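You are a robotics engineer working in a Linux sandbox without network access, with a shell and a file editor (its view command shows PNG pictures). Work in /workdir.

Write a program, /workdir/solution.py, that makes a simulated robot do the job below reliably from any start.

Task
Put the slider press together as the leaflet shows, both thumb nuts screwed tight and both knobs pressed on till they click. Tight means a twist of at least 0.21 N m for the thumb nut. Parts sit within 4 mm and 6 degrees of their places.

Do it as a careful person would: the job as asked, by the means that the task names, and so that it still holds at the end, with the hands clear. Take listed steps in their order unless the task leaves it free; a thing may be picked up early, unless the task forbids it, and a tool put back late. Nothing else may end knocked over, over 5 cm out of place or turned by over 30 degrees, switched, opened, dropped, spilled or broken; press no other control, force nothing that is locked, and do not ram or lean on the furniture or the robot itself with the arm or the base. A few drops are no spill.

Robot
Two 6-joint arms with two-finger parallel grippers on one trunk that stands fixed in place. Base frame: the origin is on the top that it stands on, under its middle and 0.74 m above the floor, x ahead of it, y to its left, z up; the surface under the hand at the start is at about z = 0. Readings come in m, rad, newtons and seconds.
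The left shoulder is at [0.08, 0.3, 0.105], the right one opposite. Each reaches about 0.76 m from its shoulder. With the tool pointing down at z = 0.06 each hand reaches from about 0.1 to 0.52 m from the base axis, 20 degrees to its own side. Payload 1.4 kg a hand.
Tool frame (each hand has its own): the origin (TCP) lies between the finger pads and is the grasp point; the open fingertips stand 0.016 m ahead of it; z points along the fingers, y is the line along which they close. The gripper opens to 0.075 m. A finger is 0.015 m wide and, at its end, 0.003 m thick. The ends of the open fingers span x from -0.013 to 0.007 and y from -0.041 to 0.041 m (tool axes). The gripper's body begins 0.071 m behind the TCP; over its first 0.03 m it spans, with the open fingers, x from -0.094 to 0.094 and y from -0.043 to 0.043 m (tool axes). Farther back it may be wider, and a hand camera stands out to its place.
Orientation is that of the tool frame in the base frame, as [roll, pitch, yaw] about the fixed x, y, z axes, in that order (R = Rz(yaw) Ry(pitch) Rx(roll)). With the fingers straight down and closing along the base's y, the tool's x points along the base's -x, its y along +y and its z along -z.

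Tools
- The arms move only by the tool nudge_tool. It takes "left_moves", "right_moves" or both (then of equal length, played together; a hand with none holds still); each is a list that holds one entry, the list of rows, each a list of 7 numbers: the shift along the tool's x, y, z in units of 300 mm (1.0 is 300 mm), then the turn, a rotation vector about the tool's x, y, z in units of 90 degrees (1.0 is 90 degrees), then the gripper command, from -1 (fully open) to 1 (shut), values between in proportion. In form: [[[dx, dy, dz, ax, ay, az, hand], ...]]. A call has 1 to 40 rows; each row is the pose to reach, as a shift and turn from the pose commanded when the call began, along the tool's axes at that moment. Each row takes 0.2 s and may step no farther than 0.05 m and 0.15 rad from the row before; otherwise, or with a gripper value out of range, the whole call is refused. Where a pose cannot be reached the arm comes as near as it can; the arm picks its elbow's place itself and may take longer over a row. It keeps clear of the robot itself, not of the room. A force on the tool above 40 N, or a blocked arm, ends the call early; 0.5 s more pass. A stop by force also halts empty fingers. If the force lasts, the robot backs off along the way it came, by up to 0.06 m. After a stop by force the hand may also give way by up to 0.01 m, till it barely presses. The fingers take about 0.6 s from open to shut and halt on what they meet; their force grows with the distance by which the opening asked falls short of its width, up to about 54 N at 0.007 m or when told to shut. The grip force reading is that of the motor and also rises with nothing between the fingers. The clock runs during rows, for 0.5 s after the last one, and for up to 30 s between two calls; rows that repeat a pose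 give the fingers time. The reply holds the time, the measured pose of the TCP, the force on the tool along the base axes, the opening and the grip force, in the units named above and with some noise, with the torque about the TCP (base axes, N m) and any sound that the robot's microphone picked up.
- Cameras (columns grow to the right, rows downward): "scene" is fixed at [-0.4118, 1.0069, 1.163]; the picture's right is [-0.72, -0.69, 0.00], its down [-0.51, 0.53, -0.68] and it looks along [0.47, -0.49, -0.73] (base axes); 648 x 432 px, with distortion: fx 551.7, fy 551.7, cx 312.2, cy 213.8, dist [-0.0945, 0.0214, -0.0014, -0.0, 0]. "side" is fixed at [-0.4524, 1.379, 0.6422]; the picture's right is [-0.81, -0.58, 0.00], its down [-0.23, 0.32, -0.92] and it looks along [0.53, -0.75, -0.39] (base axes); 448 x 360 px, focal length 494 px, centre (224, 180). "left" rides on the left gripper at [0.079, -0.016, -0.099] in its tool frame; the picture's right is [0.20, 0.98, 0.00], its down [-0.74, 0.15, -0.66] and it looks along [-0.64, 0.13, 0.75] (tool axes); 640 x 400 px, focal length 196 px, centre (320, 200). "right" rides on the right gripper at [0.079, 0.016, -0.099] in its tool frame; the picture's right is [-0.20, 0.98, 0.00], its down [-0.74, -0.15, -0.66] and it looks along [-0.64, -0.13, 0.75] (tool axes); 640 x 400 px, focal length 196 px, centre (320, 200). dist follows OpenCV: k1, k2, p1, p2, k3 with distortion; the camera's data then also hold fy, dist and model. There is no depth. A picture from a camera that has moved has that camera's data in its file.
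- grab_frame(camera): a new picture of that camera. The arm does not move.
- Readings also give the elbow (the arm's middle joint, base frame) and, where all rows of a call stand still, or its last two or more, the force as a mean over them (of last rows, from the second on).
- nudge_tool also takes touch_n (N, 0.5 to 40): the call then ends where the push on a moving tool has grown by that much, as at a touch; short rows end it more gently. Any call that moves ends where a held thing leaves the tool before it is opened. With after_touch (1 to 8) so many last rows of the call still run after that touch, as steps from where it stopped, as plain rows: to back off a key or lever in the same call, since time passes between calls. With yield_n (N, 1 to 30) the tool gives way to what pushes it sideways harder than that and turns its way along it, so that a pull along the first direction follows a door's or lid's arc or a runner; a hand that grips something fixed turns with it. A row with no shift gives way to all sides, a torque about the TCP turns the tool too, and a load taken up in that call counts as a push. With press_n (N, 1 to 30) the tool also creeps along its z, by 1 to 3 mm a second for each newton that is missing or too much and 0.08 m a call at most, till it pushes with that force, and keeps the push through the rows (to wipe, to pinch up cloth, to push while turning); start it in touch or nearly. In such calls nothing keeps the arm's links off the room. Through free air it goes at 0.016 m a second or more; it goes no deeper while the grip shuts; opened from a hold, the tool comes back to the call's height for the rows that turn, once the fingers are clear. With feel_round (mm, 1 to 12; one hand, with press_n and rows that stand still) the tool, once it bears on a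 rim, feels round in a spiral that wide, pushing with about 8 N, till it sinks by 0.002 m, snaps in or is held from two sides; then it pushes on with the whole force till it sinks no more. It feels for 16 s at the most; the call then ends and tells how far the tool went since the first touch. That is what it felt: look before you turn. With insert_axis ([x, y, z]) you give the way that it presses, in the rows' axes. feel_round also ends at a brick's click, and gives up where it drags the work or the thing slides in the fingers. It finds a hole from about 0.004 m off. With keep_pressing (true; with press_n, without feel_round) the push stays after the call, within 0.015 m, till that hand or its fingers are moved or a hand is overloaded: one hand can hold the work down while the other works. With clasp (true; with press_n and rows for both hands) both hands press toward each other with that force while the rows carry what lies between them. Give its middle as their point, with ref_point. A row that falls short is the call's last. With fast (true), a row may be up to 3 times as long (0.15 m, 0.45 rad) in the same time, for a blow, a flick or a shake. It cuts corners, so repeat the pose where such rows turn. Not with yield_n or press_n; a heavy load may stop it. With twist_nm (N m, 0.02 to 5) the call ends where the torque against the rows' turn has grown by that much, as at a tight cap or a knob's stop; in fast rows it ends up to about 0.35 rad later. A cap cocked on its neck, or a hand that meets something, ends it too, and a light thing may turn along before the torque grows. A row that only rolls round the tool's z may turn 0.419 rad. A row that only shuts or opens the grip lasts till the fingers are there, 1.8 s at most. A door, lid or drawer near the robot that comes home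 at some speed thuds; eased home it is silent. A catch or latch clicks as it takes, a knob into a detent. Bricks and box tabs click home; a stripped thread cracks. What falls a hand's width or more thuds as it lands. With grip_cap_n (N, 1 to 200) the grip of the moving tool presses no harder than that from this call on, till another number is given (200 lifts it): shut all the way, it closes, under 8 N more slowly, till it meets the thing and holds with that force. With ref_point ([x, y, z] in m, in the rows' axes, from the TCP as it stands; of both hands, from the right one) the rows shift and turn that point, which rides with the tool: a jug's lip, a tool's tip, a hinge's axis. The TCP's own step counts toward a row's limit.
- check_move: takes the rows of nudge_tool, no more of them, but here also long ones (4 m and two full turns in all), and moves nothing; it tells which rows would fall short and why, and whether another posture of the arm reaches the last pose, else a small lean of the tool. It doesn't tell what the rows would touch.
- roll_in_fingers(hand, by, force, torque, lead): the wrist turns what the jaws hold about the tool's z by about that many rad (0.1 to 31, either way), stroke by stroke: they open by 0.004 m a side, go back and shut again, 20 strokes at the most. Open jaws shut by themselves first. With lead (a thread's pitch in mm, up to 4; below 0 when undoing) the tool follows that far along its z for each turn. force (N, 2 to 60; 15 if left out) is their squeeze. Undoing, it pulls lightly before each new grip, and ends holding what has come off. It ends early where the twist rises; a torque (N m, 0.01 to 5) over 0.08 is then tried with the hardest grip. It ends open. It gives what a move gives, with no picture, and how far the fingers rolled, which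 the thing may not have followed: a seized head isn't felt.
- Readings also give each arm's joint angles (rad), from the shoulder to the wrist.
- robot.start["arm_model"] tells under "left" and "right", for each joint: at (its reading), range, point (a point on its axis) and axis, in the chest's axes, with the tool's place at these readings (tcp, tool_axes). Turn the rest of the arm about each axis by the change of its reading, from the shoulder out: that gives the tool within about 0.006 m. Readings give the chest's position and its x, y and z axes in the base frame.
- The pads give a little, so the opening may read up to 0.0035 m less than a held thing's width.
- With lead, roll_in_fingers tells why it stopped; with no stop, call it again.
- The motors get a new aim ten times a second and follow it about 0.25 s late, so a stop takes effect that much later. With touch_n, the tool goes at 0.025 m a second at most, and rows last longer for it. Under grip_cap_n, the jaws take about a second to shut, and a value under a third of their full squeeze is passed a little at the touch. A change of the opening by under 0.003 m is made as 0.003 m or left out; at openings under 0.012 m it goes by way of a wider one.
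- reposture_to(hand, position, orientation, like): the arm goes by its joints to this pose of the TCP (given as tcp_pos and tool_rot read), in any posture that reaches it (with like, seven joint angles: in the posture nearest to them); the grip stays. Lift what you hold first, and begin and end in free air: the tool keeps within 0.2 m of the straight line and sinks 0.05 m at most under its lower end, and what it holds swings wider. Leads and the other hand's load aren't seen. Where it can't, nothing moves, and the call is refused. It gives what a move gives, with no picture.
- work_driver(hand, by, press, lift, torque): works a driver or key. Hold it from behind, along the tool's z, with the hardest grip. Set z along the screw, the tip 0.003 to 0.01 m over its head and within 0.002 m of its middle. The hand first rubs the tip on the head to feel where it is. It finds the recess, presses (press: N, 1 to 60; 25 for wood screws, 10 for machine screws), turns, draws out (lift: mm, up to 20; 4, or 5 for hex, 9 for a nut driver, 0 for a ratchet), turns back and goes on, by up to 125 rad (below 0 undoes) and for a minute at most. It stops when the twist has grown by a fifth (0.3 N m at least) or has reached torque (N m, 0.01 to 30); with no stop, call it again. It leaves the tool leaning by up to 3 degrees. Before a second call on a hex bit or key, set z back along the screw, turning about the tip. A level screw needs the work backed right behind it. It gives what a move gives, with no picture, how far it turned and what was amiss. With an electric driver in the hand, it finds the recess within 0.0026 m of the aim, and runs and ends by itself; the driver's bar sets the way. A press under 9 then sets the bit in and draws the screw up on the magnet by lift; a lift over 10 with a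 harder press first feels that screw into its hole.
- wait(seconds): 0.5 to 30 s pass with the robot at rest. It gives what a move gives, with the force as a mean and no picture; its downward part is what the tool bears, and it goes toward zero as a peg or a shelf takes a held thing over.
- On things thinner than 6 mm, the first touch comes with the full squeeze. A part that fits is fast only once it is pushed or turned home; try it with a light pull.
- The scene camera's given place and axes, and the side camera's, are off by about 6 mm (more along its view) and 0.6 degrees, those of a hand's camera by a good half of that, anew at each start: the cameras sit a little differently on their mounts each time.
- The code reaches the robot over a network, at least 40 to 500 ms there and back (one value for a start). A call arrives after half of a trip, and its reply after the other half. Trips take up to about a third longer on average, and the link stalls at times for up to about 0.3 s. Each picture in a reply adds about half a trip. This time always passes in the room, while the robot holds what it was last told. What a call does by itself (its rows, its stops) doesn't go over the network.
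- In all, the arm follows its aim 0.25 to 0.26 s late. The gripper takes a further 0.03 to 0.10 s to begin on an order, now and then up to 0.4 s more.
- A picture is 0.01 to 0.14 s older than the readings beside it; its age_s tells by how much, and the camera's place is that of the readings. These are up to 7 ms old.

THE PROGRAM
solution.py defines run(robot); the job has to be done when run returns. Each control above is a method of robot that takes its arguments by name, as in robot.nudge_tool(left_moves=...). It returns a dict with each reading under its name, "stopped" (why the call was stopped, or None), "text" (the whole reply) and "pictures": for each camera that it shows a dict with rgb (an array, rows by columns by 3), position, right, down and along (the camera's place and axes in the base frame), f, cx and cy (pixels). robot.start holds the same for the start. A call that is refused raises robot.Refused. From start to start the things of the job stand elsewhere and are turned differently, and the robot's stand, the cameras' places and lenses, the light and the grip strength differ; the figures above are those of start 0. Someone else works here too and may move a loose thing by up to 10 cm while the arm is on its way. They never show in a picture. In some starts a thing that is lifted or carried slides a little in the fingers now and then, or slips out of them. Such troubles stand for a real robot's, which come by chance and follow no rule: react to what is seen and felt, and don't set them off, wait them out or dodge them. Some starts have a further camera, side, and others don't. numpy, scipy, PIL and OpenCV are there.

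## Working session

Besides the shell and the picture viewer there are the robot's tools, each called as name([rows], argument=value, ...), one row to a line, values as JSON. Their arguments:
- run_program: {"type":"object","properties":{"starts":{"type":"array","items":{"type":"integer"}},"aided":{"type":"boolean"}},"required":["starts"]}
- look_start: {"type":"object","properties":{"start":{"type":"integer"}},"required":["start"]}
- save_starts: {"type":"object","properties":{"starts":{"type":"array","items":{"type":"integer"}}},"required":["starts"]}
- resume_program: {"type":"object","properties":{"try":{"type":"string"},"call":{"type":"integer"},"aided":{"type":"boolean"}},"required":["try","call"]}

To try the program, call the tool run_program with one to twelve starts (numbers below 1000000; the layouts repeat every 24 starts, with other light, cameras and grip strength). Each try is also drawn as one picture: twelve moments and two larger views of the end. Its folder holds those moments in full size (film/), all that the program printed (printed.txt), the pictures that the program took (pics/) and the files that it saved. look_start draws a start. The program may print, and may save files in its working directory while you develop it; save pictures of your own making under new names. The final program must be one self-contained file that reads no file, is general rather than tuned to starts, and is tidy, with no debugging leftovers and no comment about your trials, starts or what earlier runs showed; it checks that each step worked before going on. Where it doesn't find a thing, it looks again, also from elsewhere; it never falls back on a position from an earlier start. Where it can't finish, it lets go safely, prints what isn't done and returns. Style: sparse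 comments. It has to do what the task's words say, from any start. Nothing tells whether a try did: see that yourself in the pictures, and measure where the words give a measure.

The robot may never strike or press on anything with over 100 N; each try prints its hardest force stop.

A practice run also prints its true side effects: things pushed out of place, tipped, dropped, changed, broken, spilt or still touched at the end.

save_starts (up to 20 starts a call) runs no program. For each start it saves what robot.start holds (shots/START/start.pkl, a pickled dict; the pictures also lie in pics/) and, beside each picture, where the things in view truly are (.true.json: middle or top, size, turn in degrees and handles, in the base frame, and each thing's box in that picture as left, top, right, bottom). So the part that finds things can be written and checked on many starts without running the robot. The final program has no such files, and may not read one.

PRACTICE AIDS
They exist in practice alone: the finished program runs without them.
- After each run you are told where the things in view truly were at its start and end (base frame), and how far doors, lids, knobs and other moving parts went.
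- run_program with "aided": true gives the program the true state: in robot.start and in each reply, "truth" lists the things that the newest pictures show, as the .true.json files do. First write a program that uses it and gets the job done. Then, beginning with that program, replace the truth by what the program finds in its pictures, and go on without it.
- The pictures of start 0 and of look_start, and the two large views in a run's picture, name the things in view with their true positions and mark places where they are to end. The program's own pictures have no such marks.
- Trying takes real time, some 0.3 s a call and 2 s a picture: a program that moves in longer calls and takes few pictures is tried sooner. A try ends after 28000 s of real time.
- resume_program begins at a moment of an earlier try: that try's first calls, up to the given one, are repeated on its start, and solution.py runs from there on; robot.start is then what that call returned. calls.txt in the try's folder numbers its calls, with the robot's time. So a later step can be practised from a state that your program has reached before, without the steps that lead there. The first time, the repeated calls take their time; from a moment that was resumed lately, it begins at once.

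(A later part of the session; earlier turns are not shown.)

```bash
cd /workdir/dev; grep -n "bring_to_rest" ../src/* | cut -c1-120; grep -n "BUSH" ../src/e_parts.py ../src/j_plan.py | cut -c1-160; time python3 t_plan.py | cut -c1-250
```

```text
../src/i_find.py:118:def bring_to_rest(part, views, world):
../src/i_find.py:187:            bring_to_rest(part, views, world)
../src/i_find.py:208:        bring_to_rest(part, near, world)
../src/e_parts.py:126:BUSH = Round('bush', 'yellow', [(8, 0), (9.8, 1.6), (9.8, 12), (13.45, 12), (14, 12.55), (14, 21.45), (13.45, 22)],
../src/e_parts.py:134:KIT = [DISC, DISC, RING, RING, PLUNGER, PLUNGER, BRIDGE, NUT, NUT, BUSH, BUSH, KNOB, KNOB]
../src/j_plan.py:18:    BUSH: [(.019, .027, 0), (.022, .027, .1), (.015, .027, .1), (.012, .027, .3), (.009, .027, .6)],
../src/j_plan.py:196:    BUSH: (PAD_Y, .103, .114, [(.143, PLUNGER)]),
48(0) knob r30>(t97)l52; [12s]
50(2) idge l38>l0; bush l12>(t69)l32; knob l11>(t82)l37; [22s]
51(3) knob r45>(t97)r46; [11s]
55(7) [6s]
57(9) disc l42>l0; ring l39>l0; bush l45>(t97)l45; [18s]
61(13) [5s]
62(14) [6s]
64(16) bush l45>(t97)r52; bush l45>(t97)l45; knob r17>(t75)r37; [47s]
65(17) [7s]
66(18) idge l26>l0;  nut r28>l8; [13s]
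69(21) bush l45>(t97)l45; [16s]
71(23) [6s]
52(4)  nut r30>l8; [6s]
53(5) [6s]
54(6) idge l41>l0; [6s]
56(8)  nut r0>l8; [6s]
58(10) idge l44=5;  nut r30>l15; [7s]
59(11) [5s]
60(12) [5s]
63(15) idge l19>l8; [6s]
67(19)  nut r0>l8; [6s]
70(22) nger r5>l8; [10s]
20(20) [6s]
11(1) [6s]
real	2m10.046s
user	4m8.800s
sys	0m1.260s
```

run_program(starts=[120,122,123,124,126,127,129,130,136,141,142,143], aided=true)

```text
start 120: the program ran to its end; ended at 1653 s after 886 calls; force stops 0; side effects: none; picture: runs/025_start120/film.png
truly, at the start (base frame, m): press bridge middle [0.512, 0.677, 0.014], turned 73.0 degrees; forming disc middle [0.241, 0.324, 0.006], turned -114.0 degrees; forming ring middle [0.384, 0.46, 0.029], turned -108.0 degrees; plunger middle [0.178, 0.038, 0.058], turned 89.0 degrees; guide bush middle [0.142, 0.517, 0.011], turned 95.0 degrees; forming disc middle [0.216, 0.155, 0.006], turned -54.0 degrees; forming ring middle [0.285, 0.783, 0.021], turned -30.0 degrees; plunger middle [0.321, 0.01, 0.061], turned 113.0 degrees; guide bush middle [0.289, 0.446, 0.019], turned 27.0 degrees; thumb nut middle [0.286, -0.232, 0.016], turned 91.0 degrees; press knob middle [0.472, 0.321, 0.017], turned 44.0 degrees; thumb nut middle [0.413, -0.235, 0.016], turned 124.0 degrees; press knob middle [0.122, -0.2, 0.017], turned 108.0 degrees; press base middle [0.358, 0.25, 0.065], turned -90.0 degrees; blue board middle [0.313, -0.108, 0.004], turned -86.0 degrees; leaflet middle [0.658, 0.232, 0.133], turned -86.0 degrees
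truly, at the end (base frame, m): press bridge middle [0.358, 0.249, 0.109], turned -90.0 degrees; forming disc middle [0.357, 0.208, 0.031], turned -105.0 degrees; forming ring middle [0.357, 0.208, 0.04], turned -118.0 degrees; plunger middle [0.358, 0.292, 0.09], turned 175.0 degrees; guide bush middle [0.358, 0.208, 0.115], turned 9.0 degrees; forming disc middle [0.358, 0.292, 0.031], turned -36.0 degrees; forming ring middle [0.358, 0.292, 0.04], turned 87.0 degrees; plunger middle [0.357, 0.208, 0.09], turned 150.0 degrees; guide bush middle [0.358, 0.292, 0.115], turned -4.0 degrees; thumb nut middle [0.358, 0.143, 0.122], turned 115.0 degrees; press knob middle [0.357, 0.208, 0.146], turned -19.0 degrees; thumb nut middle [0.358, 0.357, 0.122], turned 127.0 degrees; press knob middle [0.358, 0.292, 0.146], turned 141.0 degrees; blue board middle [0.388, 0.565, 0.004], turned -90.0 degrees; ground round panel middle [0.258, -0.92, 0.034], turned -90.0 degrees; panel holder middle [0.258, -0.92, 0.008], turned -90.0 degrees
[460] left thumb nut: the thumb nut sits badly in the fingers
[471] left thumb nut: a thumb nut is not where it was
[747] right knob: a knob is not where it was
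[802] left knob: a knob is not where it was
[886] The press is together.
calls 886 t 1653 cpu 104 wall 2190 275 215

start 122: the program ran to its end; ended at 2005 s after 865 calls; force stops 0; side effects: none; picture: runs/025_start122/film.png
truly, at the start (base frame, m): press bridge middle [0.493, 0.615, 0.014], turned -90.0 degrees; forming disc middle [0.228, 0.226, 0.006], turned -65.0 degrees; forming ring middle [0.174, 0.373, 0.021], turned 81.0 degrees; plunger middle [0.474, 0.085, 0.061], turned -105.0 degrees; guide bush middle [0.368, 0.468, 0.012], turned -164.0 degrees; forming disc middle [0.22, 0.722, 0.006], turned 158.0 degrees; forming ring middle [0.567, 0.619, 0.021], turned 81.0 degrees; plunger middle [0.554, 0.001, 0.057], turned 70.0 degrees; guide bush middle [0.342, 0.609, 0.019], turned 39.0 degrees; thumb nut middle [0.099, 0.064, 0.008], turned -174.0 degrees; press knob middle [0.335, -0.084, 0.025], turned 75.0 degrees; thumb nut middle [0.41, -0.081, 0.016], turned -145.0 degrees; press knob middle [0.401, 0.147, 0.02], turned -175.0 degrees; blue board middle [0.388, 0.615, 0.004], turned -90.0 degrees; blue board middle [0.388, -0.015, 0.004], turned -90.0 degrees; press base middle [0.358, 0.3, 0.065], turned -90.0 degrees
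truly, at the end (base frame, m): press bridge middle [0.359, 0.299, 0.109], turned -90.0 degrees; forming disc middle [0.358, 0.257, 0.031], turned -31.0 degrees; forming ring middle [0.358, 0.257, 0.04], turned 50.0 degrees; plunger middle [0.359, 0.257, 0.09], turned -87.0 degrees; guide bush middle [0.359, 0.342, 0.114], turned -22.0 degrees; forming disc middle [0.358, 0.341, 0.031], turned -43.0 degrees; forming ring middle [0.359, 0.342, 0.04], turned 61.0 degrees; plunger middle [0.359, 0.342, 0.09], turned 101.0 degrees; guide bush middle [0.359, 0.257, 0.115], turned -12.0 degrees; thumb nut middle [0.358, 0.193, 0.122], turned -134.0 degrees; press knob middle [0.359, 0.257, 0.146], turned 116.0 degrees; thumb nut middle [0.358, 0.407, 0.122], turned -92.0 degrees; press knob middle [0.359, 0.342, 0.146], turned 81.0 degrees; ground round panel middle [0.258, -0.87, 0.034], turned -90.0 degrees; panel holder middle [0.258, -0.87, 0.008], turned -90.0 degrees; blue board middle [0.388, 0.615, 0.004], turned -90.0 degrees
[176] left ring: a ring is not where it was
[189] left ring: a ring is not where it was
[812] left knob: a knob is not where it was
[865] The press is together.
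calls 865 t 2004 cpu 126 wall 2414 279 218

start 123: the program ran to its end; ended at 447 s after 238 calls; force stops 0; side effects: press plunger0 is still touched; picture: runs/025_start123/film.png
truly, at the start (base frame, m): press bridge middle [0.328, 0.487, 0.006], turned 9.0 degrees; forming disc middle [0.506, 0.01, 0.006], turned 50.0 degrees; forming ring middle [0.219, 0.064, 0.021], turned -104.0 degrees; plunger middle [0.453, -0.355, 0.061], turned -4.0 degrees; guide bush middle [0.45, 0.206, 0.019], turned 170.0 degrees; forming disc middle [0.63, 0.307, 0.006], turned 169.0 degrees; forming ring middle [0.266, 0.259, 0.029], turned -68.0 degrees; plunger middle [0.595, -0.39, 0.053], turned 19.0 degrees; guide bush middle [0.469, 0.421, 0.012], turned -171.0 degrees; thumb nut middle [0.182, -0.168, 0.008], turned -52.0 degrees; press knob middle [0.199, -0.382, 0.017], turned 162.0 degrees; thumb nut middle [0.161, -0.029, 0.008], turned -16.0 degrees; press knob middle [0.106, -0.115, 0.017], turned 57.0 degrees; blue board middle [0.388, 0.265, 0.004], turned -90.0 degrees; blue board middle [0.397, -0.369, 0.004], turned -90.0 degrees; press base middle [0.358, -0.05, 0.065], turned -90.0 degrees
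truly, at the end (base frame, m): press bridge middle [0.328, 0.487, 0.006], turned 9.0 degrees; forming disc middle [0.358, -0.008, 0.031], turned 75.0 degrees; forming ring middle [0.358, -0.092, 0.04], turned -132.0 degrees; plunger middle [0.452, -0.355, 0.062], turned -3.0 degrees; guide bush middle [0.45, 0.206, 0.019], turned 170.0 degrees; forming disc middle [0.358, -0.092, 0.031], turned 154.0 degrees; forming ring middle [0.358, -0.008, 0.04], turned -111.0 degrees; plunger middle [0.595, -0.39, 0.053], turned 19.0 degrees; guide bush middle [0.469, 0.421, 0.012], turned -171.0 degrees; thumb nut middle [0.182, -0.168, 0.008], turned -52.0 degrees; press knob middle [0.199, -0.382, 0.017], turned 162.0 degrees; thumb nut middle [0.161, -0.029, 0.008], turned -16.0 degrees; press knob middle [0.106, -0.115, 0.017], turned 57.0 degrees; blue board middle [0.397, -0.369, 0.004], turned -90.0 degrees; press base middle [0.358, -0.05, 0.065], turned -90.0 degrees; leaflet middle [0.664, 0.031, 0.133], turned -90.0 degrees
[238]                                        ~~~~~~~~^^^^^^^^^
  File "solution.py", line 1809, in advance
    self.pick(move)
    ~~~~~~~~~^^^^^^
  File "solution.py", line 1884, in pick
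    self.measure_held(move.arm.look())
    ~~~~~~~~~~~~~~~~~^^^^^^^^^^^^^^^^^
  File "solution.py", line 2190, in measure_held
    finally: say('held', LAST[:1], max(LAST), len(LAST), mm(T, a.in_hand), f'w {a.width * 1e3:.1f}')
                                   ~~~^^^^^^
ValueError: max() iterable argument is empty

calls 238 t 447 cpu 39 wall 565 260 200

start 124: the program ran to its end; ended at 465 s after 278 calls; force stops 0; side effects: none; picture: runs/025_start124/film.png
truly, at the start (base frame, m): press bridge middle [0.223, 0.545, 0.013], turned -3.0 degrees; forming disc middle [0.478, 0.293, 0.006], turned 122.0 degrees; forming ring middle [0.596, 0.586, 0.021], turned -87.0 degrees; plunger middle [0.473, 0.191, 0.053], turned 14.0 degrees; guide bush middle [0.48, 0.479, 0.019], turned -107.0 degrees; forming disc middle [0.146, 0.369, 0.006], turned 129.0 degrees; forming ring middle [0.446, 0.547, 0.029], turned 17.0 degrees; plunger middle [0.334, -0.196, 0.061], turned -178.0 degrees; guide bush middle [0.411, 0.781, 0.011], turned -67.0 degrees; thumb nut middle [0.229, -0.168, 0.016], turned -137.0 degrees; press knob middle [0.423, -0.087, 0.025], turned -137.0 degrees; thumb nut middle [0.606, -0.143, 0.008], turned 79.0 degrees; press knob middle [0.419, 0.067, 0.017], turned 153.0 degrees; blue board middle [0.388, 0.565, 0.004], turned -90.0 degrees; blue board middle [0.306, -0.083, 0.004], turned -115.0 degrees; press base middle [0.358, 0.25, 0.065], turned -90.0 degrees
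truly, at the end (base frame, m): press bridge middle [0.223, 0.545, 0.013], turned -3.0 degrees; forming disc middle [0.358, 0.208, 0.031], turned 84.0 degrees; forming ring middle [0.596, 0.586, 0.021], turned -87.0 degrees; plunger middle [0.473, 0.191, 0.053], turned 14.0 degrees; guide bush middle [0.48, 0.479, 0.019], turned -107.0 degrees; forming disc middle [0.146, 0.369, 0.006], turned 129.0 degrees; forming ring middle [0.446, 0.547, 0.029], turned 17.0 degrees; plunger middle [0.334, -0.196, 0.061], turned -178.0 degrees; guide bush middle [0.411, 0.781, 0.011], turned -67.0 degrees; thumb nut middle [0.229, -0.168, 0.016], turned -137.0 degrees; press knob middle [0.423, -0.087, 0.025], turned -137.0 degrees; thumb nut middle [0.606, -0.143, 0.008], turned 79.0 degrees; press knob middle [0.419, 0.067, 0.017], turned 153.0 degrees; blue board middle [0.388, 0.565, 0.004], turned -90.0 degrees; ground round panel middle [0.258, -0.92, 0.034], turned -90.0 degrees; panel holder middle [0.258, -0.92, 0.008], turned -90.0 degrees
[70] right disc: a disc is not where it was
[112] left disc: the left hand was stopped: left hand out of reach, approached as far as the arm can
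[121] left disc: the left hand was stopped: left hand out of reach, approached as far as the arm can
[130] left disc: the left hand was stopped: left hand out of reach, approached as far as the arm can
[139] left disc: the left hand was stopped: left hand out of reach, approached as far as the arm can
[201] left disc: the left arm stopped on its way: left hand out of reach, approached as far as the arm can
[208] left disc: the left hand was stopped: left hand out of reach, approached as far as the arm can
[215] left disc: the left hand was stopped: left hand out of reach, approached as far as the arm can
[217] left disc: the left arm stopped on its way: left hand out of reach, approached as far as the arm can
[276] left disc: the left arm stopped on its way: left hand out of reach, approached as far as the arm can
[276] Stopped: the left disc could not be fitted.
[278] Not done: left disc, right ring, left ring, right plunger, left plunger, bridge, right thumb nut, left thumb nut, right bush, left bush, right knob, left knob.
calls 278 t 465 cpu 39 wall 493 239 179

start 126: the program ran to its end; ended at 1631 s after 831 calls; force stops 0; side effects: none; picture: runs/025_start126/film.png
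truly, at the start (base frame, m): press bridge middle [0.5, 0.718, 0.012], turned -41.0 degrees; forming disc middle [0.163, 0.267, 0.006], turned 173.0 degrees; forming ring middle [0.16, 0.382, 0.021], turned -104.0 degrees; plunger middle [0.277, 0.071, 0.061], turned -162.0 degrees; guide bush middle [0.158, 0.785, 0.011], turned 83.0 degrees; forming disc middle [0.484, 0.234, 0.006], turned -26.0 degrees; forming ring middle [0.27, 0.7, 0.029], turned -127.0 degrees; plunger middle [0.214, -0.112, 0.061], turned -109.0 degrees; guide bush middle [0.268, 0.617, 0.019], turned 124.0 degrees; thumb nut middle [0.125, -0.025, 0.016], turned 22.0 degrees; press knob middle [0.232, -0.005, 0.025], turned 169.0 degrees; thumb nut middle [0.346, -0.054, 0.016], turned -76.0 degrees; press knob middle [0.509, 0.111, 0.017], turned -173.0 degrees; press base middle [0.358, 0.3, 0.065], turned -90.0 degrees; leaflet middle [0.659, 0.314, 0.133], turned -92.0 degrees; blue board middle [0.255, -0.028, 0.004], turned -111.0 degrees
truly, at the end (base frame, m): press bridge middle [0.358, 0.3, 0.109], turned -90.0 degrees; forming disc middle [0.358, 0.342, 0.031], turned 132.0 degrees; forming ring middle [0.358, 0.258, 0.04], turned -154.0 degrees; plunger middle [0.358, 0.258, 0.09], turned -135.0 degrees; guide bush middle [0.358, 0.343, 0.115], turned 19.0 degrees; forming disc middle [0.357, 0.258, 0.031], turned -77.0 degrees; forming ring middle [0.357, 0.342, 0.04], turned 141.0 degrees; plunger middle [0.357, 0.342, 0.09], turned -28.0 degrees; guide bush middle [0.358, 0.258, 0.114], turned 51.0 degrees; thumb nut middle [0.358, 0.193, 0.122], turned 61.0 degrees; press knob middle [0.358, 0.258, 0.146], turned -145.0 degrees; thumb nut middle [0.358, 0.407,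 0.122], turned -19.0 degrees; press knob middle [0.357, 0.342, 0.146], turned -141.0 degrees; blue board middle [0.322, 0.68, 0.004], turned -95.0 degrees; ground round panel middle [0.258, -0.87, 0.034], turned -90.0 degrees; panel holder middle [0.258, -0.87, 0.008], turned -90.0 degrees
[156] left ring: a ring is not where it was
[262] bridge: a bridge slipped out of the fingers
[831] The press is together.
calls 831 t 1631 cpu 53 wall 2058 254 194

start 127: the program ran to its end; ended at 2064 s after 931 calls; force stops 0; side effects: none; picture: runs/025_start127/film.png
truly, at the start (base frame, m): press bridge middle [0.594, 0.184, 0.011], turned -39.0 degrees; forming disc middle [0.219, -0.016, 0.006], turned 105.0 degrees; forming ring middle [0.201, 0.337, 0.021], turned 36.0 degrees; plunger middle [0.29, -0.607, 0.061], turned -9.0 degrees; guide bush middle [0.478, 0.346, 0.011], turned 153.0 degrees; forming disc middle [0.1, -0.023, 0.006], turned 99.0 degrees; forming ring middle [0.147, 0.157, 0.021], turned -111.0 degrees; plunger middle [0.602, -0.487, 0.053], turned 26.0 degrees; guide bush middle [0.493, -0.05, 0.011], turned 76.0 degrees; thumb nut middle [0.291, -0.43, 0.016], turned 62.0 degrees; press knob middle [0.142, -0.219, 0.017], turned 88.0 degrees; thumb nut middle [0.424, -0.433, 0.016], turned -83.0 degrees; press knob middle [0.471, -0.24, 0.017], turned 179.0 degrees; blue board middle [0.401, 0.176, 0.004], turned -90.0 degrees; press base middle [0.358, -0.15, 0.065], turned -90.0 degrees; blue board middle [0.306, -0.502, 0.004], turned -105.0 degrees
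truly, at the end (base frame, m): press bridge middle [0.358, -0.149, 0.109], turned -90.0 degrees; forming disc middle [0.358, -0.108, 0.031], turned 24.0 degrees; forming ring middle [0.357, -0.192, 0.04], turned -177.0 degrees; plunger middle [0.358, -0.108, 0.09], turned 70.0 degrees; guide bush middle [0.358, -0.192, 0.114], turned 87.0 degrees; forming disc middle [0.358, -0.192, 0.031], turned -124.0 degrees; forming ring middle [0.358, -0.108, 0.04], turned -120.0 degrees; plunger middle [0.357, -0.192, 0.09], turned 63.0 degrees; guide bush middle [0.358, -0.108, 0.114], turned 45.0 degrees; thumb nut middle [0.358, -0.257, 0.122], turned 160.0 degrees; press knob middle [0.357, -0.192, 0.146], turned -141.0 degrees; thumb nut middle [0.358, -0.043, 0.122], turned -46.0 degrees; press knob middle [0.358, -0.108, 0.146], turned 161.0 degrees; blue board middle [0.307, -0.502, 0.004], turned -105.0 degrees; plain patty middle [0.163, 0.94, 0.017], turned -90.0 degrees; plain patty middle [0.163, 1.025, 0.017], turned -90.0 degrees
[154] right ring: the right arm does not reach there
[166] right ring: the ring sits badly in the fingers
[191] right ring: a ring slipped out of the fingers
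[386] bridge: the bridge hangs up
[397] bridge: a bridge is not where it was
[453] left thumb nut: a thumb nut slipped out of the fingers
[931] The press is together.
calls 931 t 2064 cpu 63 wall 2649 257 196

start 129: the program ran to its end; ended at 1803 s after 963 calls; force stops 0; side effects: none; picture: runs/025_start129/film.png
truly, at the start (base frame, m): press bridge middle [0.156, 0.572, 0.012], turned 177.0 degrees; forming disc middle [0.222, 0.432, 0.006], turned -103.0 degrees; forming ring middle [0.423, 0.788, 0.025], turned 133.0 degrees; plunger middle [0.428, 0.067, 0.061], turned -82.0 degrees; guide bush middle [0.531, 0.53, 0.011], turned 30.0 degrees; forming disc middle [0.528, 0.705, 0.013], turned -83.0 degrees; forming ring middle [0.292, 0.778, 0.029], turned 65.0 degrees; plunger middle [0.263, 0.079, 0.061], turned -19.0 degrees; guide bush middle [0.366, 0.605, 0.019], turned -109.0 degrees; thumb nut middle [0.246, 0.248, 0.008], turned -114.0 degrees; press knob middle [0.338, 0.086, 0.025], turned -13.0 degrees; thumb nut middle [0.239, 0.15, 0.008], turned 82.0 degrees; press knob middle [0.198, 0.055, 0.025], turned 10.0 degrees; blue board middle [0.366, 0.638, 0.004], turned -101.0 degrees; blue board middle [0.329, -0.032, 0.004], turned -88.0 degrees; press base middle [0.358, 0.3, 0.065], turned -90.0 degrees
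truly, at the end (base frame, m): press bridge middle [0.358, 0.3, 0.109], turned -90.0 degrees; forming disc middle [0.358, 0.258, 0.031], turned -124.0 degrees; forming ring middle [0.357, 0.342, 0.04], turned -37.0 degrees; plunger middle [0.358, 0.342, 0.09], turned -49.0 degrees; guide bush middle [0.358, 0.342, 0.115], turned -6.0 degrees; forming ring middle [0.358, 0.258, 0.04], turned -60.0 degrees; plunger middle [0.357, 0.258, 0.09], turned 19.0 degrees; guide bush middle [0.358, 0.259, 0.114], turned -161.0 degrees; thumb nut middle [0.358, 0.407, 0.122], turned -111.0 degrees; press knob middle [0.358, 0.342, 0.146], turned 30.0 degrees; thumb nut middle [0.358, 0.193, 0.122], turned 77.0 degrees; press knob middle [0.357, 0.258, 0.146], turned 49.0 degrees; blue board middle [0.366, 0.638, 0.004], turned -101.0 degrees; ground round panel middle [0.258, -0.87, 0.034], turned -90.0 degrees; panel holder middle [0.258, -0.87, 0.008], turned -90.0 degrees; ground chuck panel middle [0.343, -0.87, 0.034], turned -90.0 degrees
[195] left disc: the disc hangs up
[963] The press is together.
calls 963 t 1803 cpu 98 wall 2344 275 215

start 130: the program ran to its end; ended at 1507 s after 787 calls; force stops 0; side effects: none; picture: runs/025_start130/film.png
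truly, at the start (base frame, m): press bridge middle [0.565, 0.627, 0.01], turned 62.0 degrees; forming disc middle [0.181, 0.363, 0.006], turned -145.0 degrees; forming ring middle [0.213, 0.562, 0.027], turned -3.0 degrees; plunger middle [0.475, 0.319, 0.053], turned 160.0 degrees; guide bush middle [0.344, 0.76, 0.011], turned -134.0 degrees; forming disc middle [0.437, 0.658, 0.014], turned 70.0 degrees; forming ring middle [0.116, 0.662, 0.021], turned 55.0 degrees; plunger middle [0.358, -0.174, 0.061], turned -94.0 degrees; guide bush middle [0.465, 0.387, 0.011], turned 54.0 degrees; thumb nut middle [0.456, 0.125, 0.008], turned 91.0 degrees; press knob middle [0.12, 0.187, 0.017], turned -165.0 degrees; thumb nut middle [0.617, -0.136, 0.008], turned 145.0 degrees; press knob middle [0.187, -0.173, 0.025], turned 0.0 degrees; blue board middle [0.367, 0.605, 0.004], turned -93.0 degrees; blue board middle [0.289, -0.085, 0.004], turned -71.0 degrees; press base middle [0.358, 0.25, 0.065], turned -90.0 degrees
truly, at the end (base frame, m): press bridge middle [0.358, 0.249, 0.109], turned 90.0 degrees; forming disc middle [0.358, 0.207, 0.031], turned -180.0 degrees; forming ring middle [0.358, 0.292, 0.04], turned -31.0 degrees; plunger middle [0.358, 0.207, 0.09], turned 145.0 degrees; guide bush middle [0.358, 0.292, 0.114], turned 157.0 degrees; forming disc middle [0.357, 0.292, 0.031], turned 89.0 degrees; forming ring middle [0.358, 0.208, 0.04], turned -7.0 degrees; plunger middle [0.358, 0.291, 0.09], turned -33.0 degrees; guide bush middle [0.358, 0.207, 0.114], turned 55.0 degrees; thumb nut middle [0.357, 0.143, 0.122], turned 32.0 degrees; press knob middle [0.358, 0.291, 0.146], turned -151.0 degrees; thumb nut middle [0.358, 0.357, 0.122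], turned -113.0 degrees; press knob middle [0.358, 0.207, 0.146], turned 53.0 degrees; blue board middle [0.367, 0.605, 0.004], turned -93.0 degrees; ground round panel middle [0.258, -0.92, 0.034], turned -90.0 degrees; panel holder middle [0.258, -0.92, 0.008], turned -90.0 degrees
[787] The press is together.
calls 787 t 1507 cpu 66 wall 1953 272 211

start 136: the program ran to its end; ended at 2093 s after 1067 calls; force stops 0; side effects: none; picture: runs/025_start136/film.png
truly, at the start (base frame, m): press bridge middle [0.501, 0.406, 0.014], turned -173.0 degrees; forming disc middle [0.612, 0.279, 0.006], turned -152.0 degrees; forming ring middle [0.167, -0.038, 0.021], turned -7.0 degrees; plunger middle [0.445, -0.352, 0.061], turned 6.0 degrees; guide bush middle [0.486, 0.128, 0.011], turned -13.0 degrees; forming disc middle [0.246, -0.002, 0.006], turned 0.0 degrees; forming ring middle [0.146, 0.114, 0.021], turned -79.0 degrees; plunger middle [0.264, -0.456, 0.061], turned 5.0 degrees; guide bush middle [0.255, 0.484, 0.011], turned -102.0 degrees; thumb nut middle [0.243, -0.164, 0.008], turned 129.0 degrees; press knob middle [0.613, -0.341, 0.017], turned 67.0 degrees; thumb nut middle [0.146, -0.275, 0.008], turned -36.0 degrees; press knob middle [0.362, -0.206, 0.016], turned -66.0 degrees; blue board middle [0.393, 0.304, 0.004], turned -90.0 degrees; blue board middle [0.388, -0.365, 0.004], turned -90.0 degrees; press base middle [0.358, -0.05, 0.065], turned -90.0 degrees
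truly, at the end (base frame, m): press bridge middle [0.376, -0.045, 0.109], turned 82.0 degrees; forming disc middle [0.369, -0.086, 0.031], turned 126.0 degrees; forming ring middle [0.37, -0.086, 0.04], turned -44.0 degrees; plunger middle [0.37, -0.087, 0.09], turned 38.0 degrees; guide bush middle [0.382, -0.004, 0.114], turned -93.0 degrees; forming disc middle [0.382, -0.003, 0.031], turned -79.0 degrees; forming ring middle [0.382, -0.003, 0.04], turned -71.0 degrees; plunger middle [0.382, -0.004, 0.09], turned 77.0 degrees; guide bush middle [0.37, -0.087, 0.114], turned 72.0 degrees; thumb nut middle [0.392, 0.061, 0.123], turned 149.0 degrees; press knob middle [0.382, -0.004, 0.146], turned 116.0 degrees; thumb nut middle [0.36, -0.15, 0.122], turned 100.0 degrees; press knob middle [0.37, -0.087, 0.146], turned -177.0 degrees; blue board middle [0.388, -0.365, 0.004], turned -90.0 degrees
[150] left ring: a ring is not where it was
[712] left bush: the left hand was stopped: stopped in row 4 (left hand): the arm was blocked (forearm on something outside); the commanded pose is now the measured one
[721] left bush: the left hand was stopped: stopped in row 4 (left hand): the arm was blocked (forearm on something outside); the commanded pose is now the measured one
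[735] left bush: a bush was missed by the fingers
[759] left bush: the press is not where it was
[1067] The press is together.
calls 1067 t 2093 cpu 173 wall 2640 301 200

start 141: the program ran to its end; ended at 994 s after 515 calls; force stops 0; side effects: press nut1 is still touched; picture: runs/025_start141/film.png
truly, at the start (base frame, m): press bridge middle [0.483, 0.599, 0.014], turned 97.0 degrees; forming disc middle [0.196, 0.09, 0.006], turned -147.0 degrees; forming ring middle [0.181, 0.441, 0.021], turned 161.0 degrees; plunger middle [0.465, -0.254, 0.061], turned -107.0 degrees; guide bush middle [0.141, 0.18, 0.011], turned -55.0 degrees; forming disc middle [0.326, 0.655, 0.011], turned -8.0 degrees; forming ring middle [0.139, 0.622, 0.021], turned 132.0 degrees; plunger middle [0.302, -0.115, 0.061], turned 28.0 degrees; guide bush middle [0.416, 0.695, 0.011], turned 8.0 degrees; thumb nut middle [0.46, -0.033, 0.016], turned -51.0 degrees; press knob middle [0.475, 0.078, 0.017], turned 137.0 degrees; thumb nut middle [0.237, -0.213, 0.012], turned -49.0 degrees; press knob middle [0.191, -0.096, 0.017], turned 110.0 degrees; blue board middle [0.385, -0.16, 0.004], turned -92.0 degrees; press base middle [0.358, 0.15, 0.065], turned -90.0 degrees; blue board middle [0.361, 0.5, 0.004], turned -91.0 degrees
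truly, at the end (base frame, m): press bridge middle [0.358, 0.15, 0.109], turned -90.0 degrees; forming ring middle [0.358, 0.192, 0.04], turned 88.0 degrees; plunger middle [0.357, 0.193, 0.09], turned -57.0 degrees; guide bush middle [0.141, 0.18, 0.011], turned -55.0 degrees; forming disc middle [0.357, 0.192, 0.031], turned -99.0 degrees; forming ring middle [0.357, 0.108, 0.04], turned 76.0 degrees; plunger middle [0.357, 0.108, 0.09], turned 58.0 degrees; guide bush middle [0.416, 0.695, 0.011], turned 8.0 degrees; thumb nut middle [0.358, 0.043, 0.122], turned -87.0 degrees; press knob middle [0.475, 0.078, 0.017], turned 137.0 degrees; thumb nut middle [0.154, 0.634, 0.221], turned -161.0 degrees; press knob middle [0.191, -0.096, 0.017], turned 110.0 degrees; blue board middle [0.361, 0.5, 0.004], turned -91.0 degrees; ground round panel middle [0.258, -1.02, 0.034], turned -90.0 degrees
[512] left thumb nut: the thumb nut hangs up
[513] Stopped: there is no room to lay the thumb nut down.
[514] there is no room to lay the thumb nut down
[515] Not done: left thumb nut, right bush, left bush, right knob, left knob.
calls 515 t 994 cpu 77 wall 1282 253 184

start 142: the program ran to its end; ended at 1872 s after 1014 calls; force stops 0; side effects: none; picture: runs/025_start142/film.png
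truly, at the start (base frame, m): press bridge middle [0.381, 0.789, 0.006], turned -162.0 degrees; forming disc middle [0.5, 0.686, 0.014], turned 89.0 degrees; forming ring middle [0.171, 0.571, 0.021], turned -62.0 degrees; plunger middle [0.437, -0.177, 0.058], turned -29.0 degrees; guide bush middle [0.518, 0.624, 0.019], turned -111.0 degrees; forming disc middle [0.386, 0.433, 0.014], turned 2.0 degrees; forming ring middle [0.506, 0.453, 0.029], turned -3.0 degrees; plunger middle [0.126, 0.084, 0.053], turned 68.0 degrees; guide bush middle [0.362, 0.621, 0.019], turned 170.0 degrees; thumb nut middle [0.152, 0.204, 0.008], turned 30.0 degrees; press knob middle [0.223, 0.25, 0.017], turned 155.0 degrees; thumb nut middle [0.291, -0.219, 0.016], turned 72.0 degrees; press knob middle [0.23, 0.136, 0.017], turned -119.0 degrees; blue board middle [0.388, 0.565, 0.004], turned -90.0 degrees; blue board middle [0.295, -0.107, 0.004], turned -110.0 degrees; press base middle [0.358, 0.25, 0.065], turned -90.0 degrees
truly, at the end (base frame, m): press bridge middle [0.358, 0.249, 0.109], turned 90.0 degrees; forming disc middle [0.358, 0.292, 0.031], turned 30.0 degrees; forming ring middle [0.358, 0.208, 0.04], turned -120.0 degrees; plunger middle [0.358, 0.292, 0.09], turned 113.0 degrees; guide bush middle [0.359, 0.292, 0.114], turned -135.0 degrees; forming disc middle [0.358, 0.208, 0.031], turned 5.0 degrees; forming ring middle [0.358, 0.292, 0.04], turned -150.0 degrees; plunger middle [0.358, 0.208, 0.09], turned 120.0 degrees; guide bush middle [0.358, 0.208, 0.115], turned 102.0 degrees; thumb nut middle [0.358, 0.143, 0.122], turned 120.0 degrees; press knob middle [0.223, 0.25, 0.017], turned 155.0 degrees; thumb nut middle [0.358, 0.357, 0.122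], turned 129.0 degrees; press knob middle [0.23, 0.136, 0.017], turned -119.0 degrees; blue board middle [0.388, 0.565, 0.004], turned -90.0 degrees; ground round panel middle [0.258, -0.92, 0.034], turned -90.0 degrees; panel holder middle [0.258, -0.92, 0.008], turned -90.0 degrees
[723] left bush: the bush has not gone home
[745] left bush: the bush has not gone home
[768] left bush: the bush has not gone home
[790] left bush: the bush has not gone home
[860] left bush: a bush was missed by the fingers
[888] left bush: the bush has not gone home
[910] left bush: the bush has not gone home
[933] left bush: the bush has not gone home
[1013] left bush: the bush has not gone home
[1013] Stopped: the left bush could not be fitted.
[1014] Not done: left bush, right knob, left knob.
calls 1014 t 1872 cpu 91 wall 2564 255 195

start 143: the program ran to its end; ended at 2636 s after 1400 calls; force stops 0; side effects: none; picture: runs/025_start143/film.png
truly, at the start (base frame, m): press bridge middle [0.497, 0.671, 0.014], turned -109.0 degrees; forming disc middle [0.218, 0.37, 0.006], turned 105.0 degrees; forming ring middle [0.116, 0.482, 0.021], turned 101.0 degrees; plunger middle [0.244, -0.123, 0.061], turned 15.0 degrees; guide bush middle [0.293, 0.518, 0.019], turned -91.0 degrees; forming disc middle [0.219, 0.233, 0.006], turned -78.0 degrees; forming ring middle [0.35, 0.587, 0.029], turned -19.0 degrees; plunger middle [0.237, 0.017, 0.061], turned -162.0 degrees; guide bush middle [0.288, 0.732, 0.011], turned 2.0 degrees; thumb nut middle [0.349, -0.017, 0.016], turned -1.0 degrees; press knob middle [0.329, -0.124, 0.025], turned 137.0 degrees; thumb nut middle [0.207, -0.069, 0.016], turned 103.0 degrees; press knob middle [0.551, -0.076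, 0.017], turned 110.0 degrees; press base middle [0.358, 0.25, 0.065], turned -90.0 degrees; leaflet middle [0.616, 0.197, 0.133], turned -88.0 degrees; blue board middle [0.322, -0.068, 0.004], turned -75.0 degrees
truly, at the end (base frame, m): press bridge middle [0.359, 0.249, 0.109], turned 90.0 degrees; forming disc middle [0.358, 0.208, 0.031], turned 87.0 degrees; forming ring middle [0.358, 0.208, 0.04], turned 52.0 degrees; plunger middle [0.359, 0.292, 0.09], turned 85.0 degrees; guide bush middle [0.359, 0.208, 0.114], turned -149.0 degrees; forming disc middle [0.358, 0.292, 0.031], turned -77.0 degrees; forming ring middle [0.358, 0.292, 0.04], turned -152.0 degrees; plunger middle [0.337, 0.206, 0.095], turned -120.0 degrees; guide bush middle [0.359, 0.292, 0.114], turned -57.0 degrees; thumb nut middle [0.358, 0.143, 0.122], turned 3.0 degrees; press knob middle [0.121, 0.273, 0.016], turned -129.0 degrees; thumb nut middle [0.358, 0.357, 0.122], turned 162.0 degrees; press knob middle [0.34, 0.209, 0.139], turned 131.0 degrees; blue board middle [0.388, 0.565, 0.004], turned -90.0 degrees; ground round panel middle [0.258, -0.92, 0.034], turned -90.0 degrees; panel holder middle [0.258, -0.92, 0.008], turned -90.0 degrees
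[115] left disc: a disc does not sit on its seat
[730] right knob: a knob does not sit on its seat
[840] right knob: the press is not where it was
[945] right knob: a knob does not sit on its seat
[1028] right knob: the right arm stopped on its way: right hand out of reach, approached as far as the arm can
[1103] right knob: the right arm stopped on its way: right hand out of reach, approached as far as the arm can
[1177] right knob: the right arm stopped on its way: right hand out of reach, approached as far as the arm can
[1249] right knob: the right arm stopped on its way: right hand out of reach, approached as far as the arm can
[1324] right knob: the right arm stopped on its way: right hand out of reach, approached as far as the arm can
[1397] right knob: the right arm stopped on its way: right hand out of reach, approached as far as the arm can
[1397] Stopped: the right knob could not be fitted.
[1400] Not done: right knob, left knob.
calls 1400 t 2636 cpu 373 wall 3151 282 207
```

```bash
cd /workdir; cat tmp/mem.out | tail -32 | awk '{printf "%s:%s ", $1,$2}'; echo; tail -45 runs/025_start123/log.txt | cut -c1-200 | grep -v "~~"
```

```text
13:17:17:389 13:19:17:1640 13:21:17:2551 13:23:17:2669 13:25:17:2632 13:27:17:2463 13:29:17:2274 13:31:17:2286 13:33:17:2303 13:35:17:2305 13:37:17:2317 13:39:18:2325 13:41:18:2135 13:43:18:2140 13:45:18:2154 13:47:18:2166 13:49:18:2174 13:51:18:1985 13:53:18:1793 13:55:18:1586 13:57:18:1566 13:59:18:1147 14:01:18:980 14:03:18:568 14:05:18:563 14:07:18:565 14:09:18:575 14:11:18:391 14:13:18:374 14:15:18:341 14:17:18:328 14:19:18:320 
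 225   422   551 move right plunger@[ 447.3 -349.2   18.3]t0 cost 0.3 steep 15 at [ 0.  0. 70.] open 0.028 cpu 1
 225   422   551 close_on right plunger@[ 447.3 -349.2   18.3]t0 cost 0.3 steep 15 at [ 0.  0. 70.] open 0.028
 227   426   553  still plunger True [0.76] [ 0.3 -0.2 -0.  -0.1 -0.1  0. ] true-est [ 0.2  0.2 -0.4] t0
 229   427   554  still plunger True [0.79] [-1.1  0.3 -0.1  0.  -0.1  0. ] true-est [ 1.4 -0.  -0.3] t0
 231   434   558  settle [ 0.8  0.3  2.   0.  -0.2  0. ]
 234   443   561  settle [-0.2 -0.3 -0.1  0.1  0.  -0.1]
 235   444   562  grip 0 -> 10.9 57.0
 238   447   565 grip 0 -> 10.9 56.8
 238   447   565 Traceback (most recent call last):
  File "solution.py", line 2189, in measure_held
    try: return _held(s, view)
  File "solution.py", line 1723, in measure_held
    raise Trouble(f'the {part.shape.name} cannot be made out in the fingers')
<run_path>.Trouble: the plunger cannot be made out in the fingers

During handling of the above exception, another exception occurred:

Traceback (most recent call last):
  File "solution.py", line 2227, in run
    _run(SPY)
  File "solution.py", line 2087, in run
    step()
  File "solution.py", line 1776, in work
    self.fill(seat)
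  File "solution.py", line 1782, in fill
    self.advance(seat)
  File "solution.py", line 2214, in advance
    dump(s); say('=== advance', seat.name); open('log.txt', 'w').write('\n'.join(TXT) + '\n'); return _advance(s, seat)
  File "solution.py", line 1809, in advance
    self.pick(move)
  File "solution.py", line 1884, in pick
    self.measure_held(move.arm.look())
  File "solution.py", line 2190, in measure_held
    finally: say('held', LAST[:1], max(LAST), len(LAST), mm(T, a.in_hand), f'w {a.width * 1e3:.1f}')
ValueError: max() iterable argument is empty
```

```bash
cd /workdir; sed -n '/advance left disc/,$p' runs/025_start124/log.txt | cut -c1-220 | head -24; echo ....; grep -n "out of reach" runs/025_start143/log.txt | head -3 | cut -c1-300; sed -n 100,113p runs/025_start124/calls.txt | cut -c1-300
```

```text
 104   195   302 === advance left disc
 104   195   303 move left disc@[134.5 369.9   5.6]t0 cost 0.8 steep 15 at [0.  0.  8.5] open 0.067 cpu 0
 104   195   303 close_on left disc@[134.5 369.9   5.6]t0 cost 0.8 steep 15 at [0.  0.  8.5] open 0.067
 106   200   306  still disc True [0.79] [-0.6 -2.3 -0.1  0.  -0.  -0. ] true-est [0.4 1.9 0.6] t0
 108   202   308  still disc True [0.73] [-1.7 -1.1  0.1  0.1  0.  -0. ] true-est [2.1 3.  0.4] t0
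 109   204   309  !! nudge_tool None {'left hand out of reach, approached as far as the arm can': "row 2 (row 2: the arm would meet the robot's body; short by 0.003 m and 0.035 rad)"}
 110   205   310  !! nudge_tool None {'left hand out of reach, approached as far as the arm can': "row 1 (row 1: the arm would meet the robot's body; short by 0.003 m and 0.035 rad)"}
 111   206   310  !! nudge_tool None {'left hand out of reach, approached as far as the arm can': "row 1 (row 1: the arm would meet the robot's body; short by 0.003 m and 0.035 rad)"}
 111   206   310  settle [ 2.   0.9  0.9  0.  -0.3  0.3]
 112   207   311  !! nudge_tool None {'left hand out of reach, approached as far as the arm can': "row 1 (row 1: the arm would meet the robot's body; short by 0.007 m and 0.0 rad)"}
 112   207   311 PRINT left disc: the left hand was stopped: left hand out of reach, approached as far as the arm can
 112   207   311 recover Trouble('the left hand was stopped: left hand out of reach, approached as far as the arm can') left disc
 113   209   312 === advance left disc
 113   209   313 move left disc@[132.3 366.5   5.6]t0 cost 0.8 steep 15 at [0.  0.  8.5] open 0.067 cpu 0
 113   209   313 close_on left disc@[132.3 366.5   5.6]t0 cost 0.8 steep 15 at [0.  0.  8.5] open 0.067
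 115   211   315  still disc True [0.78] [ 2.7  1.8 -0.1  0.  -0.   0. ] true-est [-0.6  1.2  0.5] t0
 117   213   316  still disc True [0.74] [-2.  -2.1  0.1  0.   0.   0. ] true-est [1.4 3.3 0.4] t0
 118   215   317  !! nudge_tool None {'left hand out of reach, approached as far as the arm can': "row 1 (row 1: the arm would meet the robot's body; short by 0.003 m and 0.035 rad)"}
 119   216   318  !! nudge_tool None {'left hand out of reach, approached as far as the arm can': "row 2 (row 2: the arm would meet the robot's body; short by 0.006 m and 0.017 rad)"}
 120   219   319  settle [ 0.1  1.5  0.2  0.2  0.1 -0.2]
 121   220   320  !! nudge_tool None {'left hand out of reach, approached as far as the arm can': "row 2 (row 2: the arm would meet the robot's body; short by 0.008 m and 0.0 rad)"}
 121   220   320 PRINT left disc: the left hand was stopped: left hand out of reach, approached as far as the arm can
 121   220   320 recover Trouble('the left hand was stopped: left hand out of reach, approached as far as the arm can') left disc
 122   223   321 === advance left disc
....
680:1028  1931  2524  !! nudge_tool None {'right hand out of reach, approached as far as the arm can': 'row 4 (row 4: the arm would meet the other arm; short by 0.023 m and 0.035 rad)'}
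681:1028  1931  2524 PRINT right knob: the right arm stopped on its way: right hand out of reach, approached as far as the arm can
682:1028  1931  2524 recover Trouble('the right arm stopped on its way: right hand out of reach, approached as far as the arm can') right knob
100 191.0 s grab_frame
101 192.2 s nudge_tool
102 193.7 s nudge_tool
103 195.3 s nudge_tool
104 195.7 s grab_frame
105 199.8 s nudge_tool
106 200.1 s grab_frame
107 201.7 s nudge_tool
108 202.1 s grab_frame
109 203.5 s nudge_tool
110 204.6 s nudge_tool
111 205.6 s nudge_tool
112 206.7 s nudge_tool
113 209.4 s nudge_tool
```

```bash
cd /workdir; awk '$1>=700 && $1<=960' runs/025_start143/log.txt | grep -v "  part \| settle \|   still .*True\| press \[" | cut -c1-210 | head -90
```

```text
 700  1297  1840  leave left bush@[357.6 287.4 118.1]t0 left bush
 701  1298  1841   grip 36 -> 35.6 0.1
 703  1300  1843   LOCATE [0.68, 0.59, 0.73, 0.76, 0.45, 0.45, 0.41, 0.3, 0.33, 0.19, 0.28, 0.28, 0.25, 0.33, 0.26, 0.33, 0.36] [ -0.6  41.7 104.7] tilt [-0.6 -0.4] true-est [ 1.7  0.4 -1.7] t0
 703  1300  1843 === advance right knob
 703  1300  1843 move left knob@[ 321.4 -128.6   27.8]t0 cost 0.7 steep 23 at [ 0.  0. 24.] open 0.050 cpu 0
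 703  1300  1843 close_on left knob@[ 321.4 -128.6   27.8]t0 cost 0.7 steep 23 at [ 0.  0. 24.] open 0.050
 705  1304  1846  still knob True [0.62] [ 0.7  1.3 -0.1 -0.  -0.1 -0. ] true-est [-0.4 -1.1  1.4] t0
 707  1305  1847  still knob True [0.57] [-1.2 -0.7 -0.4 -0.1 -0.1  0. ] true-est [ 0.9 -0.4  1.7] t0
 713  1321  1856  grip 0 -> 32.9 55.2
 715  1323  1857 held [0.73] 0.73 1 [-0.9 -0.   1.6  0.  -0.3 -0. ] w 32.9
 715  1323  1857 insert left right knob
 717  1326  1861  held [0.72] 0.72 1 [-0.3  0.   0.1 -0.  -0.3  0.1] w 32.9
 717  1326  1861  SIGHT [  0.6 -45.4 152. ] tilt [-0.1  0.3] true-est [-0.6 -0.7  2. ] t1 F [6.7, -3.2, 3.5]
 722  1338  1872  held [0.72] 0.72 1 [-0.1  0.1  0.4 -0.   0.3  0.1] w 32.9
 722  1338  1872  SIGHT [ -1.  -42.1 147.8] tilt [0.3 0. ] true-est [-1.1  0.1  2.2] t1 F [-1.6, 0.8, -1.3]
 724  1342  1876  held [0.68] 0.68 1 [ 0.1  0.  -0.1 -0.   0.1  0. ] w 32.9
 724  1342  1876  SIGHT [ -1.  -42.2 135.9] tilt [ 0.1 -0.1] true-est [-1.   0.2  2.1] t0 F [-7.0, 1.7, -5.5]
 726  1344  1879  held [0.64] 0.64 1 [ 0.2  0.   0.1 -0.   0.5  0.1] w 32.9
 726  1344  1879  SIGHT [ -0.4 -41.6 129.6] tilt [0.3 0. ] true-est [-0.7 -0.4  2.4] t0 F [0.3, 0.5, -0.2]
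 727  1346  1880  leave left knob@[356.1 202.9 150.8]t0 right knob
 728  1347  1881   grip 42 -> 41.9 0.0
 730  1348  1882   LOCATE [0.5, 0.61, 0.2, 0.13, 0.1, 0.14, 0.15, 0.2] False False
 730  1348  1882 PRINT right knob: a knob does not sit on its seat
 730  1348  1882 recover Lost('a knob does not sit on its seat') right knob
 736  1362  1890  LOCATE [0.25, 0.65, 0.23, 0.15, 0.16, 0.13, 0.23, 0.24] False False
 736  1362  1890  LOCATE [0.59, 0.73, 0.19, 0.17, 0.22, 0.24, 0.2, 0.15] False False
 736  1362  1890  inspect knob@[356.1 202.9 150.8]t0
 748  1396  1923   now knob@[544.1 -84.5  19.7]t0 0.94 true-est [0.4 0.1 1.3] t0
 748  1396  1923   missing ['knob']
 748  1396  1923  (inspect cpu 15)
 748  1396  1923  survey
 807  1482  2015   missing ['knob']
 807  1482  2015  (survey cpu 30)
 807  1482  2015 (recover cpu 46)
 807  1482  2015 === advance right knob
 807  1482  2015 move left knob@[544.1 -84.5  19.7]t0 cost 2.8 steep 45 at [ 0.  0. 24.] open 0.050 cpu 0
 807  1482  2015 close_on left knob@[544.1 -84.5  19.7]t0 cost 2.8 steep 45 at [ 0.  0. 24.] open 0.050
 810  1518  2032  still knob True [0.59] [-1.1  0.3 -0.2 -0.  -0.  -0. ] true-est [ 1.6 -0.   1.5] t0
 812  1520  2034  still knob True [0.72] [ 1.6  1.1 -1.1 -0.1 -0.2  0. ] true-est [ 0.1 -1.2  2.6] t0
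 819  1539  2045  grip 0 -> 32.9 55.3
 821  1541  2047 held [0.57] 0.57 28 [-1.   0.   1.2 -0.  -0.4  0.1] w 32.9
 821  1541  2047 insert left right knob
 823  1545  2053  held [0.48] 0.48 28 [ 0.1 -0.  -0.4  0.  -0.4 -0. ] w 32.9
 823  1545  2053  SIGHT [  3.2 -45.  157.4] tilt [-0.8  0.4] true-est [-0.9 -0.1  1.6] t0 F [4.2, -3.3, 3.7]
 828  1557  2096  held [0.53] 0.53 28 [-0.3  0.1  0.4  0.   0.  -0.1] w 32.9
 828  1557  2096  SIGHT [  5.9 -45.5 157.5] tilt [-2.2  1. ] true-est [-1.3  0.2  1.5] t1 F [0.1, -0.2, 6.2]
 833  1568  2142  held [0.53] 0.53 28 [ 0.1 -0.  -0.1  0.   0.2 -0.1] w 32.9
 833  1568  2143  SIGHT [  6.8 -45.4 157.3] tilt [-2.2  0.6] true-est [-1.1  0.2  1.8] t1 F [-0.1, -1.1, 9.1]
 838  1579  2188  held [0.49] 0.49 28 [ 0.2  0.  -0.4 -0.   0.1  0.2] w 32.9
 838  1579  2188  SIGHT [  7.2 -44.9 157.4] tilt [-2.6  0.5] true-est [-0.5  0.8  1.6] t1 F [-1.6, 0.4, 10.8]
 840  1583  2206  held [0.51] 0.51 28 [ 0.3 -0.  -0.4 -0.   0.1  0.1] w 32.9
 840  1583  2206 PRINT right knob: the press is not where it was
 840  1583  2206 recover Astray('the press is not where it was') right knob
 841  1585  2213  put_down left 
 842  1588  2221   !! nudge_tool None {'heard': 'thud'}
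 843  1588  2222   held [0.55] 0.56 28 [ 0.3  0.  -0.2 -0.   0.5  0.1] w 32.9
 846  1594  2228   grip 49 -> 48.8 0.1
 847  1596  2230  survey
 907  1673  2291   still knob False [0.08] [-0.1 -0.7 -0.   0.  -0.  -0. ] true-est [-31.7  -7.    0. ] t0
 907  1673  2301   inspect knob@[117.2 273.5  16.2]t75
 917  1700  2322    now knob@[227.9 -27.6  27.6]t0 1.09 true-est [0.1 0.6 1.4] t0
 917  1700  2322    now knob@[117.7 275.2  16.3]t75 0.73 true-est [-0.2 -0.5  0.7] t74
 917  1700  2322    missing []
 917  1700  2322   missing []
 917  1700  2322  (survey cpu 18)
 917  1700  2322 (recover cpu 19)
 917  1700  2322 === advance right knob
 917  1700  2322 move left knob@[227.9 -27.6  27.6]t0 cost 0.3 steep 15 at [ 0.  0. 24.] open 0.050 cpu 0
 917  1700  2322 close_on left knob@[227.9 -27.6  27.6]t0 cost 0.3 steep 15 at [ 0.  0. 24.] open 0.050
 922  1719  2336  still knob True [0.6] [-1.7  0.7 -0.1 -0.  -0.1  0. ] true-est [ 1.8 -0.1  1.5] t0
 924  1721  2338  still knob True [0.58] [ 0.2 -0.1 -0.1  0.  -0.1  0. ] true-est [ 1.7 -0.1  1.6] t0
 932  1743  2349  grip 0 -> 33.0 55.1
 934  1744  2351 held [0.69] 0.69 1 [-1.2  0.1  1.2 -0.  -0.5  0.1] w 33.0
 934  1744  2351 insert left right knob
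 936  1748  2355  held [0.67] 0.67 1 [-0.5  0.1  0.5 -0.  -0.2  0.1] w 33.0
 936  1748  2355  SIGHT [  1.9 -44.1 152.4] tilt [-0.2  0.3] true-est [ 0.2 -0.   2.6] t1 F [-0.8, 0.3, -3.2]
 939  1753  2359  held [0.66] 0.66 1 [-0.2  0.1  0.2 -0.  -0.1  0. ] w 33.0
 939  1753  2360  SIGHT [ -0.7 -42.9 146.6] tilt [0.2 0.2] true-est [-0.4 -0.2  2.4] t1 F [0.1, -0.5, -0.5]
 941  1757  2363  held [0.64] 0.64 1 [ 0.4  0.  -0.3 -0.   0.3  0.1] w 33.0
 941  1757  2363  SIGHT [ -0.6 -42.6 134.6] tilt [ 0.3 -0. ] true-est [-0.5 -0.4  2.4] t1 F [-0.5, -0.8, -4.3]
 942  1758  2364  leave left knob@[356.8 202.7 155.2]t0 right knob
 943  1759  2365   grip 42 -> 42.0 0.0
 945  1760  2367   LOCATE [0.78, 0.72, 0.16, 0.12, 0.15, 0.08, 0.12, 0.11] False False
 945  1760  2367 PRINT right knob: a knob does not sit on its seat
 945  1760  2367 recover Lost('a knob does not sit on its seat') right knob
 951  1773  2375  LOCATE [0.08, 0.47, 0.15, 0.12, 0.13, 0.16, 0.2, 0.17] False False
 951  1773  2375  LOCATE [0.83, 0.72, 0.25, 0.19, 0.22, 0.22, 0.2, 0.23] False False
 951  1773  2375  inspect knob@[356.8 202.7 155.2]t0
 959  1790  2414   now knob@[117.7 275.2  16.3]t75 0.73 true-est [-0.2 -0.5  0.7] t74
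 959  1790  2414   missing ['knob']
```

```bash
cd /workdir/dev; cat t_v2.py; python3 t_v2.py 025_start143 0.05 356,203,140 722-730 736-736 2>&1 | tail -3
```

```text
from lib import *
R=Run(sys.argv[1]); h=float(sys.argv[2]); c=np.array(eval(sys.argv[3]))/1000; ims=[]
for a in sys.argv[4:]:
    lo,hi=map(int,(a.split('-')*2)[:2])
    for n in R.looks:
        if lo<=n<=hi:
            v=R.view(n)
            if v.sees(c[None])[0] and norm(v.eye-c)<.5: ims.append(crop(v,c,h,[],size=300))
ims=ims[:10]
while len(ims)%5: ims.append(ims[0]*0)
cv2.imwrite('../tmp/a.png',np.vstack([np.hstack(ims[i:i+5]) for i in range(0,len(ims),5)])[...,::-1])
```

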